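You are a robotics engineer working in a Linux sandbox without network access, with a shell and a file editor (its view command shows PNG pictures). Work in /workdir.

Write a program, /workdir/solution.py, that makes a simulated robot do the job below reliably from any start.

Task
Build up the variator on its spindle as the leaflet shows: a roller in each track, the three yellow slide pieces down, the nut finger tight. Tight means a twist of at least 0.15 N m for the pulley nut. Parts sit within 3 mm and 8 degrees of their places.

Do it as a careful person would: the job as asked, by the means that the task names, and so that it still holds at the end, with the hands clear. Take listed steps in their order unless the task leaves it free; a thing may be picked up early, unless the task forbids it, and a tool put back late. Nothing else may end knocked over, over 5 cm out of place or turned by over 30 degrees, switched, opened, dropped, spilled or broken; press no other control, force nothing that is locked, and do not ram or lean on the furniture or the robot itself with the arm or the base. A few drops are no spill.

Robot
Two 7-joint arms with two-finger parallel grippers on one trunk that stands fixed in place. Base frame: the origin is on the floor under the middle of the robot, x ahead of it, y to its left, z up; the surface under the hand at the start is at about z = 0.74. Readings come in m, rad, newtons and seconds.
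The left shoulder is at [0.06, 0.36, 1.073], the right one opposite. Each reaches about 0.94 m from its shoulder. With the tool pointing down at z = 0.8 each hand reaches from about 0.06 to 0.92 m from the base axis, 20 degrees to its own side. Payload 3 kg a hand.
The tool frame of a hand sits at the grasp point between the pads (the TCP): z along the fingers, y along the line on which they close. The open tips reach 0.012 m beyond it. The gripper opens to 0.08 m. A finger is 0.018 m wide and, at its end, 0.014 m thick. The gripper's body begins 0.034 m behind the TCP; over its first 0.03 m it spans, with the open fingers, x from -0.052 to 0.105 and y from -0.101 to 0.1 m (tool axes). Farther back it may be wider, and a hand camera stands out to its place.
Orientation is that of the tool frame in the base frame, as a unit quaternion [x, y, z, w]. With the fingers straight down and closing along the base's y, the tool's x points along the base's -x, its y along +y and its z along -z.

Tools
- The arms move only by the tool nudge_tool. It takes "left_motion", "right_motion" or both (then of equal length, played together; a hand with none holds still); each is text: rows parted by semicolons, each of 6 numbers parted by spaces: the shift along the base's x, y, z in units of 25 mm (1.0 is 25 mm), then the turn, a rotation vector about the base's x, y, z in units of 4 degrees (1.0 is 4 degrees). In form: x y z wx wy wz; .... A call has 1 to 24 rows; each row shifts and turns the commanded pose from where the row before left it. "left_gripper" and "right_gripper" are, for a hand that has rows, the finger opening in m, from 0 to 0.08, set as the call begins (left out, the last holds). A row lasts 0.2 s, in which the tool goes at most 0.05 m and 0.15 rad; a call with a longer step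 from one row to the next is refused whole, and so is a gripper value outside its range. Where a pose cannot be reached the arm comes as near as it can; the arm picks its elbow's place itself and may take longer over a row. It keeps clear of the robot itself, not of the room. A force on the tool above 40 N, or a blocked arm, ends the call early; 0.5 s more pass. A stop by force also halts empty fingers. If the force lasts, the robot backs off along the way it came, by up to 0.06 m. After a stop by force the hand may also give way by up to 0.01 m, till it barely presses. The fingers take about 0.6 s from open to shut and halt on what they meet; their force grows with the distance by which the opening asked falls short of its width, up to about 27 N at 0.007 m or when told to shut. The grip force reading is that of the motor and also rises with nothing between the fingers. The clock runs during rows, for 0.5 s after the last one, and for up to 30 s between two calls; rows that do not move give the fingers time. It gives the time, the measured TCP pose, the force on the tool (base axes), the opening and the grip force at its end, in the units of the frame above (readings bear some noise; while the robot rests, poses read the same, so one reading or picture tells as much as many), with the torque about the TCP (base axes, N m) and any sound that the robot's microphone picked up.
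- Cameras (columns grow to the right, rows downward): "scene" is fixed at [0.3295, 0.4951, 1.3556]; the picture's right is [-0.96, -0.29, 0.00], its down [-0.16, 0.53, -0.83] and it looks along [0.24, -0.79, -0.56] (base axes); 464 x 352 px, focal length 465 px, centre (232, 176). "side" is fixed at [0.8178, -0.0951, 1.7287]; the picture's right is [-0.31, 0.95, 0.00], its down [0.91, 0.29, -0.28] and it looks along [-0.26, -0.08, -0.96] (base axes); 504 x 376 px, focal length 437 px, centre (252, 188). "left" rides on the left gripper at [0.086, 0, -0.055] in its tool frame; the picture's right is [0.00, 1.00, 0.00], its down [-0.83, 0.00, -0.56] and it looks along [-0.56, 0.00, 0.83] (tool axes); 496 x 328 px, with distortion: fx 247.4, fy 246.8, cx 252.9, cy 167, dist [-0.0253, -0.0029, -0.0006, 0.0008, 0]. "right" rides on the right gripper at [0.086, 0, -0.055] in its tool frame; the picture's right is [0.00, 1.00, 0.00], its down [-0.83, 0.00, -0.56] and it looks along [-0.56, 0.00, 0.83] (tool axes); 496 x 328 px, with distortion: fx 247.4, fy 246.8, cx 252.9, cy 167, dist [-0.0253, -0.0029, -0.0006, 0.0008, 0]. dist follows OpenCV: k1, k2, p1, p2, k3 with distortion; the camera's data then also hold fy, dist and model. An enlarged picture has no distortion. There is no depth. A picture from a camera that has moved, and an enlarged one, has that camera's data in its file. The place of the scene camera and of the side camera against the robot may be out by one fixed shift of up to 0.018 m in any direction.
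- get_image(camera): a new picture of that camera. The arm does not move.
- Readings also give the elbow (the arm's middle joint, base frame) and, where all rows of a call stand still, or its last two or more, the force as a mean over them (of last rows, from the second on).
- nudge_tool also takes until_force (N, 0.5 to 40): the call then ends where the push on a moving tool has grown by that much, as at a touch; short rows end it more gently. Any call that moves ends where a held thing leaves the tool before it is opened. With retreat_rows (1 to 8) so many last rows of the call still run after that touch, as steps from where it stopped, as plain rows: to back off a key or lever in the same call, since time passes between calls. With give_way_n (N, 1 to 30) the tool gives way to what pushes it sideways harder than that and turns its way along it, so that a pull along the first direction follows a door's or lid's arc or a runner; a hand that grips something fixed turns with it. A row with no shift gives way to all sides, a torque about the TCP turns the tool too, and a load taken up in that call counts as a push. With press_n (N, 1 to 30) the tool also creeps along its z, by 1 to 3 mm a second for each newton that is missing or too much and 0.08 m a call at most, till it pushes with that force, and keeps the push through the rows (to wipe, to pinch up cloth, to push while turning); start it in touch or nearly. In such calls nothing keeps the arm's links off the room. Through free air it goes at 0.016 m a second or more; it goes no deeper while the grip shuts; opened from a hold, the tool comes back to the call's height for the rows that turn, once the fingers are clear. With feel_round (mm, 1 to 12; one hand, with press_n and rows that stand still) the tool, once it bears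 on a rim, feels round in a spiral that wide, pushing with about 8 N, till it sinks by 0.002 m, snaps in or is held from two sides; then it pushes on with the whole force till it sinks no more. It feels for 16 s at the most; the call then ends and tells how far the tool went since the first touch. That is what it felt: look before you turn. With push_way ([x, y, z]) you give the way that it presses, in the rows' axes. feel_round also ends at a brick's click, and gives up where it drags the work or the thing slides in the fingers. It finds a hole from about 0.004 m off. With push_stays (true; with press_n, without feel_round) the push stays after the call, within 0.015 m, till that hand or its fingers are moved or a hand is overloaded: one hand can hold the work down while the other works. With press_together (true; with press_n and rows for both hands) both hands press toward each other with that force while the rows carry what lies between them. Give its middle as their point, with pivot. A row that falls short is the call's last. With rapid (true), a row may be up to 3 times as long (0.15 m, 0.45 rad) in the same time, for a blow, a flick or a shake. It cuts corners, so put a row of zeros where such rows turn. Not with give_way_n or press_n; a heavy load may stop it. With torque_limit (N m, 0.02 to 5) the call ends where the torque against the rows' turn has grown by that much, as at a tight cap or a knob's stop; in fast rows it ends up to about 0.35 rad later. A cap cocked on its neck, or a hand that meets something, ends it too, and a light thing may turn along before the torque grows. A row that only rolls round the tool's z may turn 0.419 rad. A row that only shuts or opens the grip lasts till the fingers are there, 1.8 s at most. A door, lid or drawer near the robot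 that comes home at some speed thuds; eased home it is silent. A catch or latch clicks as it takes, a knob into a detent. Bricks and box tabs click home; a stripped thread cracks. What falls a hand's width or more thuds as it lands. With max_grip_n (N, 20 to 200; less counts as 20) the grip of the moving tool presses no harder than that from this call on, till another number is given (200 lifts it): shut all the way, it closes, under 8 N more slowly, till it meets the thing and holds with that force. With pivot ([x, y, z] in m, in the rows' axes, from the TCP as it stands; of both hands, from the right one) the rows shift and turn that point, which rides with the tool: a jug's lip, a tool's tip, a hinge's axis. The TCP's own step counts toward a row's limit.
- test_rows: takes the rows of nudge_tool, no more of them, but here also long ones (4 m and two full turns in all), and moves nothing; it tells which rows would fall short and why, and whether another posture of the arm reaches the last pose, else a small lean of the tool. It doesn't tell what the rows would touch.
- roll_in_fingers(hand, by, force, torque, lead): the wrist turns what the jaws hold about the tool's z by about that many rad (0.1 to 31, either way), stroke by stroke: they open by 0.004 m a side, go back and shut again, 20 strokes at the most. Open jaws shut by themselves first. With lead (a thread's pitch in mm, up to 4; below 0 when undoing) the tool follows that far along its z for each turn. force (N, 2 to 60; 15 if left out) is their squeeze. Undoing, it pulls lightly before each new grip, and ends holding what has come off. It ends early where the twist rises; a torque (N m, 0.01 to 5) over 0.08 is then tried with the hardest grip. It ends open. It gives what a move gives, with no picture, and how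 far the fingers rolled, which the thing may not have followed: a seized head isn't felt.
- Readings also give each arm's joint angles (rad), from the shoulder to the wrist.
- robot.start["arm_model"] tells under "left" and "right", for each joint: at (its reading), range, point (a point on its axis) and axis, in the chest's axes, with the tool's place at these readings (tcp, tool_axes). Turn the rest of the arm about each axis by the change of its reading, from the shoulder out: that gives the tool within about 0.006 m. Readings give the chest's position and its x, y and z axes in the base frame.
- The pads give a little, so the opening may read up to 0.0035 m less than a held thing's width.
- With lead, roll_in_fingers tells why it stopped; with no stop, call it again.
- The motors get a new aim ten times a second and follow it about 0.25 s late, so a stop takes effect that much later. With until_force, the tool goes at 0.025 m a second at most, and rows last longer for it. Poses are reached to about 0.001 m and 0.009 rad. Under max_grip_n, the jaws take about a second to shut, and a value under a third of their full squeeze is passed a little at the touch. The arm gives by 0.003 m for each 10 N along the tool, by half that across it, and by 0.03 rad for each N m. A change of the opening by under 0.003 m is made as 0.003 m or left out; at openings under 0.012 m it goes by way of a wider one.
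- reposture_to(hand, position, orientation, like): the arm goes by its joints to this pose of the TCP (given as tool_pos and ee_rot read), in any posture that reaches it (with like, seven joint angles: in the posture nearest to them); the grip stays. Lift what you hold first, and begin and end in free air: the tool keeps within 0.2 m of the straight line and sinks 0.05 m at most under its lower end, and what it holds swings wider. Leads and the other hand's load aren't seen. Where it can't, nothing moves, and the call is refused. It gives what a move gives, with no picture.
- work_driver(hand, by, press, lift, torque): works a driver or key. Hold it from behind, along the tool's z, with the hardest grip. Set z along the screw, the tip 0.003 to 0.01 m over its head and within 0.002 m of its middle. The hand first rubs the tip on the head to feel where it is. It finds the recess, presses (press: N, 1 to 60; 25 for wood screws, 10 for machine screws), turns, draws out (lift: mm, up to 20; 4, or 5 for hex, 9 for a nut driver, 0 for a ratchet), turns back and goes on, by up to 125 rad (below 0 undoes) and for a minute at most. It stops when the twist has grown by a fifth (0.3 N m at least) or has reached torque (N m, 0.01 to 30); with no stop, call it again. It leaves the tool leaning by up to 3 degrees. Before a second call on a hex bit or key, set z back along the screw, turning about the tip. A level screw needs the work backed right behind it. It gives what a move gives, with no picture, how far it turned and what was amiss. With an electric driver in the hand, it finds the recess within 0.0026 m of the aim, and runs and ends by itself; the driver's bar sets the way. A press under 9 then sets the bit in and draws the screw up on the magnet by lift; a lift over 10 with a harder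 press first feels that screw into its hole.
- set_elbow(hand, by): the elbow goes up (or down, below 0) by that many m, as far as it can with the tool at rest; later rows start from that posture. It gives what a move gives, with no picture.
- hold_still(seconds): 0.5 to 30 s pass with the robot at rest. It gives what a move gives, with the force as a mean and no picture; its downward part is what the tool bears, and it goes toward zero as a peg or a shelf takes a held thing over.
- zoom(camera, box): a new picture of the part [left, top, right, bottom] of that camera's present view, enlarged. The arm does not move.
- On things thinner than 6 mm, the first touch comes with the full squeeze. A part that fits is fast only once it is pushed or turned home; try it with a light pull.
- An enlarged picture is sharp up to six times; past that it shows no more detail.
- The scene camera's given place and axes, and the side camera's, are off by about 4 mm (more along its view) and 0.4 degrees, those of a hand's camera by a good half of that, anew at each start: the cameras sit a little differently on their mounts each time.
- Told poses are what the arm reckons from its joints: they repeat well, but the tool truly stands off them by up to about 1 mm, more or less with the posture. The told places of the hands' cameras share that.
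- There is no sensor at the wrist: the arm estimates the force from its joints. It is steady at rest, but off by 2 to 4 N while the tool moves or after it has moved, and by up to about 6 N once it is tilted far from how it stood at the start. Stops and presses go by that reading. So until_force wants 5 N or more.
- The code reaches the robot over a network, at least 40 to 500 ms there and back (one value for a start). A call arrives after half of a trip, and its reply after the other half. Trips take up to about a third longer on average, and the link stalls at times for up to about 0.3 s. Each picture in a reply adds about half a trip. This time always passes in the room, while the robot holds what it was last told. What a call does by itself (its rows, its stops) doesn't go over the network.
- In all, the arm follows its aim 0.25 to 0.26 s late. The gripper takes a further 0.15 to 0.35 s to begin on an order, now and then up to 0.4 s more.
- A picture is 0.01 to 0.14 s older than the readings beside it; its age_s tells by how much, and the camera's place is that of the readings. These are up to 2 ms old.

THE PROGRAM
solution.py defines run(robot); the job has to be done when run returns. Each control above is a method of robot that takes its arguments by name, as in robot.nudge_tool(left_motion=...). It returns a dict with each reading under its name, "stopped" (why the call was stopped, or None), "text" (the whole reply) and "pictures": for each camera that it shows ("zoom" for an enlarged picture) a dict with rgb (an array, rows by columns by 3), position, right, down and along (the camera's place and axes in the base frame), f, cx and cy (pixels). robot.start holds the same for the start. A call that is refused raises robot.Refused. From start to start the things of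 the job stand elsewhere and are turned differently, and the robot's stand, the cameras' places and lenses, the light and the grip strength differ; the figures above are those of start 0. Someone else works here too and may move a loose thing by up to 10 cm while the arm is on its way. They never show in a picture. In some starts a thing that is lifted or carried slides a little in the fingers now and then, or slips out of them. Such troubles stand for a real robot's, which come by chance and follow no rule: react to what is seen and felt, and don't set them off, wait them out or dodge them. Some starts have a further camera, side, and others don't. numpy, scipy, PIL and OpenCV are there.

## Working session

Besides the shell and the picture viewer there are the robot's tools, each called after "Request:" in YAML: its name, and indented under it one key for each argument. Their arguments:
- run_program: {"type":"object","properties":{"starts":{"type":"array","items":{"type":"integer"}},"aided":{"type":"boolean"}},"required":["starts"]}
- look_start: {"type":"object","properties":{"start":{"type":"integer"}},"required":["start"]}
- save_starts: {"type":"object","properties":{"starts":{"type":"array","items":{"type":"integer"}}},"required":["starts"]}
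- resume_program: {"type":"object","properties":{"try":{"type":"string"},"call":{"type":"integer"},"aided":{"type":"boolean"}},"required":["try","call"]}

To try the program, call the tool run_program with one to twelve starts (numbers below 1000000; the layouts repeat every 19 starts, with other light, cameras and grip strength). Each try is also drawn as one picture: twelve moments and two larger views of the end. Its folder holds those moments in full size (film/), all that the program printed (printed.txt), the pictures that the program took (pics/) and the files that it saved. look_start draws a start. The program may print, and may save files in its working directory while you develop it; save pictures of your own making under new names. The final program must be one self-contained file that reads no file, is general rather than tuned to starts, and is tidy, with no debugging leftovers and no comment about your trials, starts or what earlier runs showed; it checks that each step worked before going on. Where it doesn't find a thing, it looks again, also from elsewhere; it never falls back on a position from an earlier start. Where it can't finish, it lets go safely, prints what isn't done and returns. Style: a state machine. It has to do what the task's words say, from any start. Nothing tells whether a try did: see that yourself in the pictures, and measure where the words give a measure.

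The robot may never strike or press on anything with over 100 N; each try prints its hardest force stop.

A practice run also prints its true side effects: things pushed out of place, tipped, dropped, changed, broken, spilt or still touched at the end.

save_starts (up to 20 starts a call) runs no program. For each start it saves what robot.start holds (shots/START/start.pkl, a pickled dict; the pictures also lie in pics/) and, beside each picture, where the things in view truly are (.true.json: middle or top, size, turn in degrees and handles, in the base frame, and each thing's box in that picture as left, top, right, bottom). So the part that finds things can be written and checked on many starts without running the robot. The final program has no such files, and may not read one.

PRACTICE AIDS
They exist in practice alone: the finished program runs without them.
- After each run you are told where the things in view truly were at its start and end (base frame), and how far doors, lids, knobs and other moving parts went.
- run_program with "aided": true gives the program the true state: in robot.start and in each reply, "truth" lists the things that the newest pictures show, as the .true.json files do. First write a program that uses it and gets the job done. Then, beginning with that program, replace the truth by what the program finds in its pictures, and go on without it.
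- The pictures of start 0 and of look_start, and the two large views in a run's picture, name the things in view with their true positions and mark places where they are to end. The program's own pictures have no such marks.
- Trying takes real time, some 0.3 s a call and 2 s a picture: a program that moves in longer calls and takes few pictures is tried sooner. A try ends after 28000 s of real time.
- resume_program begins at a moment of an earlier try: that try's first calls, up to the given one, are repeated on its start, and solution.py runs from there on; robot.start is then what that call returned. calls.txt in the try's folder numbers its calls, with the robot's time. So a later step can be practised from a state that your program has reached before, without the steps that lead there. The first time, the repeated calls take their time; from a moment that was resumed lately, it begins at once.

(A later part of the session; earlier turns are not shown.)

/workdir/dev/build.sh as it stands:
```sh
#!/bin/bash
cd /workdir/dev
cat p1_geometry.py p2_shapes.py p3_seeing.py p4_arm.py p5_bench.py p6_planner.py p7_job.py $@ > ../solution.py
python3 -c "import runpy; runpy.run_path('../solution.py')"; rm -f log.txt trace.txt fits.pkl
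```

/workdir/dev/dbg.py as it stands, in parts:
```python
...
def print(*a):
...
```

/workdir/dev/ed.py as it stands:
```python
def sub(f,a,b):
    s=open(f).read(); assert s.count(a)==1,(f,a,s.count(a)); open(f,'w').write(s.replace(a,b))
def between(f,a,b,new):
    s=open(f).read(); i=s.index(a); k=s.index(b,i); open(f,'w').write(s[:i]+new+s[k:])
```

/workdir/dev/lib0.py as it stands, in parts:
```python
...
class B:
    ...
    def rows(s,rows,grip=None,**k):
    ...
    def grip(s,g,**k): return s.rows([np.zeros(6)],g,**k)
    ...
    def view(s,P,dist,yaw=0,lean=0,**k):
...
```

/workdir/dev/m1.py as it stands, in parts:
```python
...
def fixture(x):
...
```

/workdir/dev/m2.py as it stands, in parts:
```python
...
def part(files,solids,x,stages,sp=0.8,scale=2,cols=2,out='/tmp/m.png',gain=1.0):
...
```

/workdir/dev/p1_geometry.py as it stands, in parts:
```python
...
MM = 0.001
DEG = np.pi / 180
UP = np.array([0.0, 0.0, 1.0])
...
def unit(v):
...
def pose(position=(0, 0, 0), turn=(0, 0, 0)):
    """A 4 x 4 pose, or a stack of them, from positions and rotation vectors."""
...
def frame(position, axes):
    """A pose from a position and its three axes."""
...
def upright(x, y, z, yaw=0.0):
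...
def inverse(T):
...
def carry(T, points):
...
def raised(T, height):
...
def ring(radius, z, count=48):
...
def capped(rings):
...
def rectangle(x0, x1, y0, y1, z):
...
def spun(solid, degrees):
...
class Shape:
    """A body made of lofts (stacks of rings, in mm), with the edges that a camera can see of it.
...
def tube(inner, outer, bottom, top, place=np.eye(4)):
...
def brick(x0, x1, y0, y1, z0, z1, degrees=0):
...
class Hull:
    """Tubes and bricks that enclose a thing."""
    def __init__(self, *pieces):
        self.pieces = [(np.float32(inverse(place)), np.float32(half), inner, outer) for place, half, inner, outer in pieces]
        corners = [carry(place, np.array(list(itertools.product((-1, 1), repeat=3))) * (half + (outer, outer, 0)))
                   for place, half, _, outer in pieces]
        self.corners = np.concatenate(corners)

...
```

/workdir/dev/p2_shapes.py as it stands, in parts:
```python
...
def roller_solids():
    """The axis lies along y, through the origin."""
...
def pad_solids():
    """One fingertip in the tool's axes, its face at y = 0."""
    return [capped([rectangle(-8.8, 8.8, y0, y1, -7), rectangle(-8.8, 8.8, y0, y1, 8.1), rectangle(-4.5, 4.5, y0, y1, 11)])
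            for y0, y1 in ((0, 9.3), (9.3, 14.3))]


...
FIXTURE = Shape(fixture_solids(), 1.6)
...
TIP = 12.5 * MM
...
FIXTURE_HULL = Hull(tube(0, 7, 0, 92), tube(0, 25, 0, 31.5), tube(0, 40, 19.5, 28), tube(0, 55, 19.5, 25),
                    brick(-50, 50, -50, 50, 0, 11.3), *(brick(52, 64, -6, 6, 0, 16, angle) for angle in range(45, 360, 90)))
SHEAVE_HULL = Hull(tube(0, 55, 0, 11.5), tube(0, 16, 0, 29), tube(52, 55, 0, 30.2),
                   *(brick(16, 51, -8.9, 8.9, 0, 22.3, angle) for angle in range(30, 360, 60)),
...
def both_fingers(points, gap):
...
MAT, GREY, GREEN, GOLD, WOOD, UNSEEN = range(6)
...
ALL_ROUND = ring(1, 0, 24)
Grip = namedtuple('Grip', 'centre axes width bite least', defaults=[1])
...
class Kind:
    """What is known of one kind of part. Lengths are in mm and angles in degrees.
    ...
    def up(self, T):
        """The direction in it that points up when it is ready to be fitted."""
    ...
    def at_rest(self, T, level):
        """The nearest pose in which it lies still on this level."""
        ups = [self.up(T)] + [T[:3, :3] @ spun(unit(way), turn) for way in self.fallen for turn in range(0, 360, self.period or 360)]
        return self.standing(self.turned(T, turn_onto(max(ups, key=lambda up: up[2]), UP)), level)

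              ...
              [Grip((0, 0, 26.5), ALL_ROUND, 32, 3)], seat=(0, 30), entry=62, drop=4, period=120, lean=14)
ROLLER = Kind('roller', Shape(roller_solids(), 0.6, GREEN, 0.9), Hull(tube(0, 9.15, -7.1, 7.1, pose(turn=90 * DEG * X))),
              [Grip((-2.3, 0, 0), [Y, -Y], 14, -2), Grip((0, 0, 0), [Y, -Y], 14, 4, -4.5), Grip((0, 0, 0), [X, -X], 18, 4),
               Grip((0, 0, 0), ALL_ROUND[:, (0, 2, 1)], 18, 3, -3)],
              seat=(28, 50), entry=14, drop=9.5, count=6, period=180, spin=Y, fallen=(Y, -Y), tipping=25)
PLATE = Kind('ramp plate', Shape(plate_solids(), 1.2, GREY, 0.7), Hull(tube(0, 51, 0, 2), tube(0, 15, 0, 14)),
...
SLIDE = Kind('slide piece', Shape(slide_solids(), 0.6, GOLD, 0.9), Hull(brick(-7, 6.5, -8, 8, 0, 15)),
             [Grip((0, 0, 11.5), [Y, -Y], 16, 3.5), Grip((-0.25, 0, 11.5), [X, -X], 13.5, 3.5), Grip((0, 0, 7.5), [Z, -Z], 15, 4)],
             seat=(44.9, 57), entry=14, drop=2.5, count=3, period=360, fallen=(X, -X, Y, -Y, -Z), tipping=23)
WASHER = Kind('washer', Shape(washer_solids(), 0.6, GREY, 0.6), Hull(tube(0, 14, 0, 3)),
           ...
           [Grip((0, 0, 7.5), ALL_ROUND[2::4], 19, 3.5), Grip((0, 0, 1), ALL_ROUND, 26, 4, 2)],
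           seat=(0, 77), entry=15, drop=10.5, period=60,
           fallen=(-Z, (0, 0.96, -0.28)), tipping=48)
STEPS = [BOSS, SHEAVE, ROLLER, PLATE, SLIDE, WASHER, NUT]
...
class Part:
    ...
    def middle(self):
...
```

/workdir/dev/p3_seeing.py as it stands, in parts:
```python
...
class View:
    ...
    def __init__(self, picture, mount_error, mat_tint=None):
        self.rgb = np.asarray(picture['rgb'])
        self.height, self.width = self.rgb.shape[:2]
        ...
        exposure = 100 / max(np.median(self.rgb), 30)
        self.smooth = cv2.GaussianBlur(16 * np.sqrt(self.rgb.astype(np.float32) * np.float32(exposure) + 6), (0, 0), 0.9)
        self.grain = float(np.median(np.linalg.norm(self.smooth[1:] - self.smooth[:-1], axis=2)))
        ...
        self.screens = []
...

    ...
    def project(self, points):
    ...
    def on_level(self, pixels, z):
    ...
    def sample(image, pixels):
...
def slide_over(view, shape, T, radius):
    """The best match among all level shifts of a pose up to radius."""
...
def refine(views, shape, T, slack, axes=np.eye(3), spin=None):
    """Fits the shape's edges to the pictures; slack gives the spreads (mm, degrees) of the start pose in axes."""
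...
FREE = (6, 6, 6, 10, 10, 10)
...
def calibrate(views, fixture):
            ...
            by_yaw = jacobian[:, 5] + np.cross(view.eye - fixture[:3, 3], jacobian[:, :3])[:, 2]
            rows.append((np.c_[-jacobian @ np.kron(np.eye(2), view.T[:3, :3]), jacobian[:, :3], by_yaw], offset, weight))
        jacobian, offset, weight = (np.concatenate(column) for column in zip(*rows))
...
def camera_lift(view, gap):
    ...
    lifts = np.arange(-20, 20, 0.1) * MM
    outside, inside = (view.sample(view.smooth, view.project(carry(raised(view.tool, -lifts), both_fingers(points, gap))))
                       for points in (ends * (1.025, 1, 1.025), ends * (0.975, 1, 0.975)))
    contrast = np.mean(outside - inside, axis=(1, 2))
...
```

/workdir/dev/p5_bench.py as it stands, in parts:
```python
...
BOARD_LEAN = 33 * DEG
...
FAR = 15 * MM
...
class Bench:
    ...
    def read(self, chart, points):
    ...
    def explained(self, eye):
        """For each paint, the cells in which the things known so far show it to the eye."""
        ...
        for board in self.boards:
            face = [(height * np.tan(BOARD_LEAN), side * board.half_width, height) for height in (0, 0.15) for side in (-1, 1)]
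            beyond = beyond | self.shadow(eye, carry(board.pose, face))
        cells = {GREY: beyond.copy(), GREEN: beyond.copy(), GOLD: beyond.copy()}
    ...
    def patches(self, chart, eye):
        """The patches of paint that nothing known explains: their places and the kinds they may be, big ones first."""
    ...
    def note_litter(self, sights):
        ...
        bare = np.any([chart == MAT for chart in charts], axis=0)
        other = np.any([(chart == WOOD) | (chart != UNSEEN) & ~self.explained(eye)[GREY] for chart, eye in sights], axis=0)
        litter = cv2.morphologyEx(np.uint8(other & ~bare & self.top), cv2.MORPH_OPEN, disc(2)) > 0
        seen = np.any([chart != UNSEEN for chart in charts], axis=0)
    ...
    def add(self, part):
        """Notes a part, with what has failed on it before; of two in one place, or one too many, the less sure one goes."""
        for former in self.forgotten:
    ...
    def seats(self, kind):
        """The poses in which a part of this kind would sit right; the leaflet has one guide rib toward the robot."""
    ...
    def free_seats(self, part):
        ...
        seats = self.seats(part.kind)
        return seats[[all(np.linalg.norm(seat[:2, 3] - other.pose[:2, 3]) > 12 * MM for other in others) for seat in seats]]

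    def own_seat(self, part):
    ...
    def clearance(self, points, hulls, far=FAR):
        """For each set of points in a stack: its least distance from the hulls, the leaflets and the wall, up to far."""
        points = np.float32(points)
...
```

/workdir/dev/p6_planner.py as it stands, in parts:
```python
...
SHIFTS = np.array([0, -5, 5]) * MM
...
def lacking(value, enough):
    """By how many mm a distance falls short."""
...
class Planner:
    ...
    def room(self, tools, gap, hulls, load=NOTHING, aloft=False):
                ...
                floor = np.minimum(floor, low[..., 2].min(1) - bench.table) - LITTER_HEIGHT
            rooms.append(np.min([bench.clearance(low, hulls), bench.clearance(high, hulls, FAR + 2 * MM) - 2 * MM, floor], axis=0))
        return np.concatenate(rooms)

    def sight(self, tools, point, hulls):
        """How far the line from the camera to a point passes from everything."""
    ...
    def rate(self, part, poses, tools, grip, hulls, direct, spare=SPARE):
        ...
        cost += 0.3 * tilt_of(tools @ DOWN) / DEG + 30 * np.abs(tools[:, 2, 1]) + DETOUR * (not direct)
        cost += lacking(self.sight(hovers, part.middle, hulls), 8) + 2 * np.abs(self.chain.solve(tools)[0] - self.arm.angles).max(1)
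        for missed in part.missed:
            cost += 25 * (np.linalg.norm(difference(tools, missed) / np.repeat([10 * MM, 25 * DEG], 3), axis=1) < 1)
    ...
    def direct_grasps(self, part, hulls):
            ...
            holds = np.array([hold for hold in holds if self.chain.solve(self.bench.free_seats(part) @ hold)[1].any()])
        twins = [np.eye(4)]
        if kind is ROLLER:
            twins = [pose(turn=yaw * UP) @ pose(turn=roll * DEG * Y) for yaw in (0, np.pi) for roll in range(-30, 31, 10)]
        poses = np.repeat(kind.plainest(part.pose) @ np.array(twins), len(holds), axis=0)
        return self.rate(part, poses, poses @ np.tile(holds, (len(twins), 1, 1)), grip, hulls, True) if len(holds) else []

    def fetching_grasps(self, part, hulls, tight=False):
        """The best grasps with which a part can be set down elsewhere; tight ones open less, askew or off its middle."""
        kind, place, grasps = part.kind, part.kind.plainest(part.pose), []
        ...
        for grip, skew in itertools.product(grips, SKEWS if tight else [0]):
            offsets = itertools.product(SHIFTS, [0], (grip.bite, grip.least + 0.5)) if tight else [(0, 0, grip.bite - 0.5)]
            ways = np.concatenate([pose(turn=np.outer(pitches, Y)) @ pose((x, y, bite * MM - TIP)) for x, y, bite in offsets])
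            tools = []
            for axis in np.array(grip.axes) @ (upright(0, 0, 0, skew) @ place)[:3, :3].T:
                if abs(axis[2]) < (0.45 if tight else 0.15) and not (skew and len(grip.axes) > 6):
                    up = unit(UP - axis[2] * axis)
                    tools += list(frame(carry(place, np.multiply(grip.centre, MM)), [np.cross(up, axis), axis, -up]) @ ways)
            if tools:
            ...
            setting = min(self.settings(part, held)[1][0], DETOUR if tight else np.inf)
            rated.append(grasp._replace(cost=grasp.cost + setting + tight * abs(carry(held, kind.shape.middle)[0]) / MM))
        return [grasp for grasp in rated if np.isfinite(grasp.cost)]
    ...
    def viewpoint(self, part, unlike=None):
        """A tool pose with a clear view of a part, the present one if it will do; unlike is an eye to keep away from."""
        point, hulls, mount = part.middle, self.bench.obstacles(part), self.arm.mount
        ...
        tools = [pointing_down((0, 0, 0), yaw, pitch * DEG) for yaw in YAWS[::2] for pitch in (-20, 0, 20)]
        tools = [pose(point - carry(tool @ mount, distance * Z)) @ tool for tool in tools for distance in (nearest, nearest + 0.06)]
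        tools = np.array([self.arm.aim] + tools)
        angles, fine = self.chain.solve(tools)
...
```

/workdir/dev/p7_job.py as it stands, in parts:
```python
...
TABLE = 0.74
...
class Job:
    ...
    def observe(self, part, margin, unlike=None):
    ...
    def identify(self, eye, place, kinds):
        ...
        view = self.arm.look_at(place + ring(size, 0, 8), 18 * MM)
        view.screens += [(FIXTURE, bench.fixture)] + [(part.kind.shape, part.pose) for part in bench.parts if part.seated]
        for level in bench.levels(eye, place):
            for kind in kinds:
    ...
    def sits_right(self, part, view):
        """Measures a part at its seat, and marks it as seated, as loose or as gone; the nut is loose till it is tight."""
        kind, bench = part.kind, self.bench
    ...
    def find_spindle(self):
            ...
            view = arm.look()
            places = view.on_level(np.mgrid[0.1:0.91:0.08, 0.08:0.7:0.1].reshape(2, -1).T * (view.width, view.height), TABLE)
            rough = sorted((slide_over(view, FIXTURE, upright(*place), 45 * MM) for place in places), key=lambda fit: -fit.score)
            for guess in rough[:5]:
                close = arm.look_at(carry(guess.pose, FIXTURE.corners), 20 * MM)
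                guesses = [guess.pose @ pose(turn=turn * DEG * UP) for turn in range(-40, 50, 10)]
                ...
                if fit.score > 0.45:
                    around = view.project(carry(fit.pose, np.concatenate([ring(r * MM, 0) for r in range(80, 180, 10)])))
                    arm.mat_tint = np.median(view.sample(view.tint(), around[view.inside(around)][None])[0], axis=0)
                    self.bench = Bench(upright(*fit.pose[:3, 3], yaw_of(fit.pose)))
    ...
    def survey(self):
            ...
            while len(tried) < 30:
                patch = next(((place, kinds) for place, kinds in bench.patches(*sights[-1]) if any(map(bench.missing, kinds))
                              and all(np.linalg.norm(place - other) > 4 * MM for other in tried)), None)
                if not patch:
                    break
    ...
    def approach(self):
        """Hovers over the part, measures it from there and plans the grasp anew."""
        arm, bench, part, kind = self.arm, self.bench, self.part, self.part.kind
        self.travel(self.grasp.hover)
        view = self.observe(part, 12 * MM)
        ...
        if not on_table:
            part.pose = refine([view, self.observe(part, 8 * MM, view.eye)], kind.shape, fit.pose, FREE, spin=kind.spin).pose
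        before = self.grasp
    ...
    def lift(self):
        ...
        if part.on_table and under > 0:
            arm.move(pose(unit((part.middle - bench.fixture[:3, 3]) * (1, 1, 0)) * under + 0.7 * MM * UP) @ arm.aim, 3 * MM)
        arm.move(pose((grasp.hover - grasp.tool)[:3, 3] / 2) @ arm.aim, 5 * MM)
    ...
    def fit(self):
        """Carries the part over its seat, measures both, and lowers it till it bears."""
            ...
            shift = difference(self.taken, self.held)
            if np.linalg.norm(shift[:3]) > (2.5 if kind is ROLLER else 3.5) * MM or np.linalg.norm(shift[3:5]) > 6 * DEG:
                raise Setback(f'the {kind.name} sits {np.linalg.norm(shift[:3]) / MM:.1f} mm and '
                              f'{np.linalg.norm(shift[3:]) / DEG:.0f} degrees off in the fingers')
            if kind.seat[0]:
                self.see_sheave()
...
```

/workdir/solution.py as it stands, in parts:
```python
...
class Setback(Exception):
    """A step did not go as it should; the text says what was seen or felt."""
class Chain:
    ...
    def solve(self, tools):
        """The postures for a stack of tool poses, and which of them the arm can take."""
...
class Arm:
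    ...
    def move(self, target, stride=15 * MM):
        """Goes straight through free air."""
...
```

```bash
cd /workdir/dev; cp ../solution.py /tmp/before.py; cat > /tmp/edit2.py <<'EOF'
from ed import *
def s(f,a,b): sub(f,a,b)
f='p1_geometry.py'
s(f,"self.pieces = [(np.float32(inverse(place)), np.float32(half), inner, outer) for place, half, inner, outer in pieces]",
"""self.pieces = [(np.float32(inverse(place)), np.float32(half), inner, outer)
                       for place, half, inner, outer in pieces]""")
f='p2_shapes.py'
s(f,"return [capped([rectangle(-8.8, 8.8, y0, y1, -7), rectangle(-8.8, 8.8, y0, y1, 8.1), rectangle(-4.5, 4.5, y0, y1, 11)])",
"""return [capped([rectangle(-8.8, 8.8, y0, y1, -7), rectangle(-8.8, 8.8, y0, y1, 8.1),
                    rectangle(-4.5, 4.5, y0, y1, 11)])""")
s(f,"brick(-50, 50, -50, 50, 0, 11.3), *(brick(52, 64, -6, 6, 0, 16, angle) for angle in range(45, 360, 90)))",
"""brick(-50, 50, -50, 50, 0, 11.3),
                    *(brick(52, 64, -6, 6, 0, 16, angle) for angle in range(45, 360, 90)))""")
s(f,"ups = [self.up(T)] + [T[:3, :3] @ spun(unit(way), turn) for way in self.fallen for turn in range(0, 360, self.period or 360)]",
"""ups = [self.up(T)] + [T[:3, :3] @ spun(unit(way), turn)
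                              for way in self.fallen for turn in range(0, 360, self.period or 360)]""")
s(f,"""ROLLER = Kind('roller', Shape(roller_solids(), 0.6, GREEN, 0.9), Hull(tube(0, 9.15, -7.1, 7.1, pose(turn=90 * DEG * X))),
              [Grip((-2.3, 0, 0), [Y, -Y], 14, -2), Grip((0, 0, 0), [Y, -Y], 14, 4, -4.5), Grip((0, 0, 0), [X, -X], 18, 4),
               Grip((0, 0, 0), ALL_ROUND[:, (0, 2, 1)], 18, 3, -3)],""",
"""ROLLER = Kind('roller', Shape(roller_solids(), 0.6, GREEN, 0.9),
              Hull(tube(0, 9.15, -7.1, 7.1, pose(turn=90 * DEG * X))),
              [Grip((-2.3, 0, 0), [Y, -Y], 14, -2), Grip((0, 0, 0), [Y, -Y], 14, 4, -4.5),
               Grip((0, 0, 0), [X, -X], 18, 4), Grip((0, 0, 0), ALL_ROUND[:, (0, 2, 1)], 18, 3, -3)],""")
s(f,"[Grip((0, 0, 11.5), [Y, -Y], 16, 3.5), Grip((-0.25, 0, 11.5), [X, -X], 13.5, 3.5), Grip((0, 0, 7.5), [Z, -Z], 15, 4)],",
"""[Grip((0, 0, 11.5), [Y, -Y], 16, 3.5), Grip((-0.25, 0, 11.5), [X, -X], 13.5, 3.5),
              Grip((0, 0, 7.5), [Z, -Z], 15, 4)],""")
s(f,"""           seat=(0, 77), entry=15, drop=10.5, period=60,
           fallen=(-Z, (0, 0.96, -0.28)), tipping=48)""","""           seat=(0, 77), entry=15, drop=10.5, period=60, fallen=(-Z, (0, 0.96, -0.28)), tipping=48)""")
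f='p3_seeing.py'
s(f,"self.smooth = cv2.GaussianBlur(16 * np.sqrt(self.rgb.astype(np.float32) * np.float32(exposure) + 6), (0, 0), 0.9)",
"""even_grain = 16 * np.sqrt(self.rgb.astype(np.float32) * np.float32(exposure) + 6)
        self.smooth = cv2.GaussianBlur(even_grain, (0, 0), 0.9)""")
s(f,"rows.append((np.c_[-jacobian @ np.kron(np.eye(2), view.T[:3, :3]), jacobian[:, :3], by_yaw], offset, weight))",
"""by_mount = -jacobian @ np.kron(np.eye(2), view.T[:3, :3])
            rows.append((np.c_[by_mount, jacobian[:, :3], by_yaw], offset, weight))""")
s(f,"""outside, inside = (view.sample(view.smooth, view.project(carry(raised(view.tool, -lifts), both_fingers(points, gap))))
""","""tools = raised(view.tool, -lifts)
    outside, inside = (view.sample(view.smooth, view.project(carry(tools, both_fingers(points, gap))))
""")
f='p5_bench.py'
s(f,"face = [(height * np.tan(BOARD_LEAN), side * board.half_width, height) for height in (0, 0.15) for side in (-1, 1)]",
"""face = [(height * np.tan(BOARD_LEAN), side * board.half_width, height)
                    for height in (0, 0.15) for side in (-1, 1)]""")
s(f,"other = np.any([(chart == WOOD) | (chart != UNSEEN) & ~self.explained(eye)[GREY] for chart, eye in sights], axis=0)",
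"""other = np.any([(chart == WOOD) | (chart != UNSEEN) & ~self.explained(eye)[GREY]
                        for chart, eye in sights], axis=0)""")
s(f,"Notes a part, with what has failed on it before; of two in one place, or one too many, the less sure one goes.",
"Notes a part with its former failures; of two in one place, or one too many, the less sure one goes.")
s(f,"return seats[[all(np.linalg.norm(seat[:2, 3] - other.pose[:2, 3]) > 12 * MM for other in others) for seat in seats]]",
"""return seats[[all(np.linalg.norm(seat[:2, 3] - other.pose[:2, 3]) > 12 * MM for other in others)
                      for seat in seats]]""")
s(f,"For each set of points in a stack: its least distance from the hulls, the leaflets and the wall, up to far.",
"For each set of points in a stack: its least distance from hulls, leaflets and wall, up to far.")
f='p6_planner.py'
s(f,"rooms.append(np.min([bench.clearance(low, hulls), bench.clearance(high, hulls, FAR + 2 * MM) - 2 * MM, floor], axis=0))",
"""rooms.append(np.min([bench.clearance(low, hulls), bench.clearance(high, hulls, FAR + 2 * MM) - 2 * MM,
                                 floor], axis=0))""")
s(f,"cost += lacking(self.sight(hovers, part.middle, hulls), 8) + 2 * np.abs(self.chain.solve(tools)[0] - self.arm.angles).max(1)",
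"""cost += lacking(self.sight(hovers, part.middle, hulls), 8)
        cost += 2 * np.abs(self.chain.solve(tools)[0] - self.arm.angles).max(1)""")
s(f,"twins = [pose(turn=yaw * UP) @ pose(turn=roll * DEG * Y) for yaw in (0, np.pi) for roll in range(-30, 31, 10)]",
"""twins = [pose(turn=yaw * UP) @ pose(turn=roll * DEG * Y)
                     for yaw in (0, np.pi) for roll in range(-30, 31, 10)]""")
s(f,"""        twins = [np.eye(4)]
""","""        if not len(holds):
            return []
        twins = [np.eye(4)]
""")
s(f,"grip, hulls, True) if len(holds) else []","grip, hulls, True)")
s(f,"The best grasps with which a part can be set down elsewhere; tight ones open less, askew or off its middle.",
"The best grasps for setting a part down elsewhere; tight ones open less, askew or off its middle.")
s(f,"""            offsets = itertools.product(SHIFTS, [0], (grip.bite, grip.least + 0.5)) if tight else [(0, 0, grip.bite - 0.5)]
            ways = np.concatenate([pose(turn=np.outer(pitches, Y)) @ pose((x, y, bite * MM - TIP)) for x, y, bite in offsets])
            tools = []
""","""            offsets = itertools.product(SHIFTS, (grip.bite, grip.least + 0.5)) if tight else [(0, grip.bite - 0.5)]
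            ways = np.concatenate([pose(turn=np.outer(pitches, Y)) @ pose((shift, 0, bite * MM - TIP))
                                   for shift, bite in offsets])
            centre, tools = carry(place, np.multiply(grip.centre, MM)), []
""")
s(f,"tools += list(frame(carry(place, np.multiply(grip.centre, MM)), [np.cross(up, axis), axis, -up]) @ ways)",
"tools += list(frame(centre, [np.cross(up, axis), axis, -up]) @ ways)")
s(f,"rated.append(grasp._replace(cost=grasp.cost + setting + tight * abs(carry(held, kind.shape.middle)[0]) / MM))",
"""off_middle = abs(carry(held, kind.shape.middle)[0]) / MM
            rated.append(grasp._replace(cost=grasp.cost + setting + tight * off_middle))""")
s(f,"A tool pose with a clear view of a part, the present one if it will do; unlike is an eye to keep away from.",
"A tool pose with a clear view of a part, the present one if it will do; unlike is an eye to avoid.")
s(f,"tools = [pose(point - carry(tool @ mount, distance * Z)) @ tool for tool in tools for distance in (nearest, nearest + 0.06)]",
"""tools = [pose(point - carry(tool @ mount, distance * Z)) @ tool
                 for tool in tools for distance in (nearest, nearest + 0.06)]""")
f='p7_job.py'
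s(f,"view.screens += [(FIXTURE, bench.fixture)] + [(part.kind.shape, part.pose) for part in bench.parts if part.seated]",
"""view.screens += [(FIXTURE, bench.fixture)]
        view.screens += [(part.kind.shape, part.pose) for part in bench.parts if part.seated]""")
s(f,"Measures a part at its seat, and marks it as seated, as loose or as gone; the nut is loose till it is tight.",
"Measures a part at its seat and marks it as seated, loose or gone; the nut is loose till it is tight.")
s(f,"""            places = view.on_level(np.mgrid[0.1:0.91:0.08, 0.08:0.7:0.1].reshape(2, -1).T * (view.width, view.height), TABLE)
            rough = sorted((slide_over(view, FIXTURE, upright(*place), 45 * MM) for place in places), key=lambda fit: -fit.score)
            for guess in rough[:5]:
""","""            pixels = np.mgrid[0.1:0.91:0.08, 0.08:0.7:0.1].reshape(2, -1).T * (view.width, view.height)
            rough = [slide_over(view, FIXTURE, upright(*place), 45 * MM) for place in view.on_level(pixels, TABLE)]
            for guess in sorted(rough, key=lambda fit: -fit.score)[:5]:
""")
s(f,"""                    around = view.project(carry(fit.pose, np.concatenate([ring(r * MM, 0) for r in range(80, 180, 10)])))
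""","""                    mat = np.concatenate([ring(radius * MM, 0) for radius in range(80, 180, 10)])
                    around = view.project(carry(fit.pose, mat))
""")
s(f,"""                patch = next(((place, kinds) for place, kinds in bench.patches(*sights[-1]) if any(map(bench.missing, kinds))
                              and all""","""                patch = next(((place, kinds) for place, kinds in bench.patches(*sights[-1])
                              if any(map(bench.missing, kinds))
                              and all""")
s(f,"part.pose = refine([view, self.observe(part, 8 * MM, view.eye)], kind.shape, fit.pose, FREE, spin=kind.spin).pose",
"""views = [view, self.observe(part, 8 * MM, view.eye)]
            part.pose = refine(views, kind.shape, fit.pose, FREE, spin=kind.spin).pose""")
s(f,"arm.move(pose(unit((part.middle - bench.fixture[:3, 3]) * (1, 1, 0)) * under + 0.7 * MM * UP) @ arm.aim, 3 * MM)",
"""outward = unit((part.middle - bench.fixture[:3, 3]) * (1, 1, 0))
            arm.move(pose(outward * under + 0.7 * MM * UP) @ arm.aim, 3 * MM)""")
s(f,"""            if np.linalg.norm(shift[:3]) > (2.5 if kind is ROLLER else 3.5) * MM or np.linalg.norm(shift[3:5]) > 6 * DEG:
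                raise Setback(f'the {kind.name} sits {np.linalg.norm(shift[:3]) / MM:.1f} mm and '
                              f'{np.linalg.norm(shift[3:]) / DEG:.0f} degrees off in the fingers')
""","""            slid, tilted = np.linalg.norm(shift[:3]) / MM, np.linalg.norm(shift[3:5]) / DEG
            if slid > (2.5 if kind is ROLLER else 3.5) or tilted > 6:
                raise Setback(f'the {kind.name} sits {slid:.1f} mm and {tilted:.0f} degrees off in the fingers')
""")
EOF
PYTHONPATH=.:$PYTHONPATH python3 /tmp/edit2.py; ./build.sh; awk 'length>120 {print FILENAME":"FNR": "$0}' p*.py
python3 - <<'EOF'
import ast,difflib
a=ast.unparse(ast.parse(open('/tmp/before.py').read())).split('\n'); b=ast.unparse(ast.parse(open('/workdir/solution.py').read())).split('\n')
print(sum(1 for l in difflib.unified_diff(a,b,n=0,lineterm='') if l[0] in '+-'))
# unused names
src=open('/workdir/solution.py').read(); t=ast.parse(src)
import collections
loads=collections.Counter(); stores=collections.Counter()
for n in ast.walk(t):
    if isinstance(n,ast.Name): (loads if isinstance(n.ctx,ast.Load) else stores)[n.id]+=1
    if isinstance(n,ast.Attribute): (loads if isinstance(n.ctx,ast.Load) else stores)[n.attr]+=1
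    if isinstance(n,(ast.FunctionDef,ast.ClassDef)): stores[n.name]+=1
print('unused:',[k for k in stores if not loads[k]])
for f in ast.walk(t):
    if isinstance(f,ast.FunctionDef):
        L={n.id for n in ast.walk(f) if isinstance(n,ast.Name) and isinstance(n.ctx,ast.Load)}
        S={n.id for n in ast.walk(f) if isinstance(n,ast.Name) and isinstance(n.ctx,ast.Store)}|{a.arg for a in f.args.args}
        u=S-L-{'_','self'}
        if u: print(f.name,u)
EOF
grep -n "#" ../solution.py | grep -v "# ---"; wc ../solution.py
```

```text
62
unused: ['__init__', '__post_init__', '_']
approach {'arm'}
  1990  12459 102335 ../solution.py
```

```bash
cd /workdir/dev; cat > /tmp/edit3.py <<'EOF'
from ed import *
sub('p7_job.py', """        \"\"\"Hovers over the part, measures it from there and plans the grasp anew.\"\"\"
        arm, bench, part, kind = self.arm, self.bench, self.part, self.part.kind
""", """        \"\"\"Hovers over the part, measures it from there and plans the grasp anew.\"\"\"
        bench, part, kind = self.bench, self.part, self.part.kind
""")
EOF
PYTHONPATH=.:$PYTHONPATH python3 /tmp/edit3.py; ./build.sh; grep -c "LOG\|pickle\|open(" ../solution.py; tail -5 ../solution.py; md5sum ../solution.py
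```

```text
0
        print('not fitted: ' + ', '.join(undone) if undone else 'the variator is built up and the nut is tight')


def run(robot):
    Job(robot).run()
77eb54c905b352df5f1a7d49b1c8133e  ../solution.py
```

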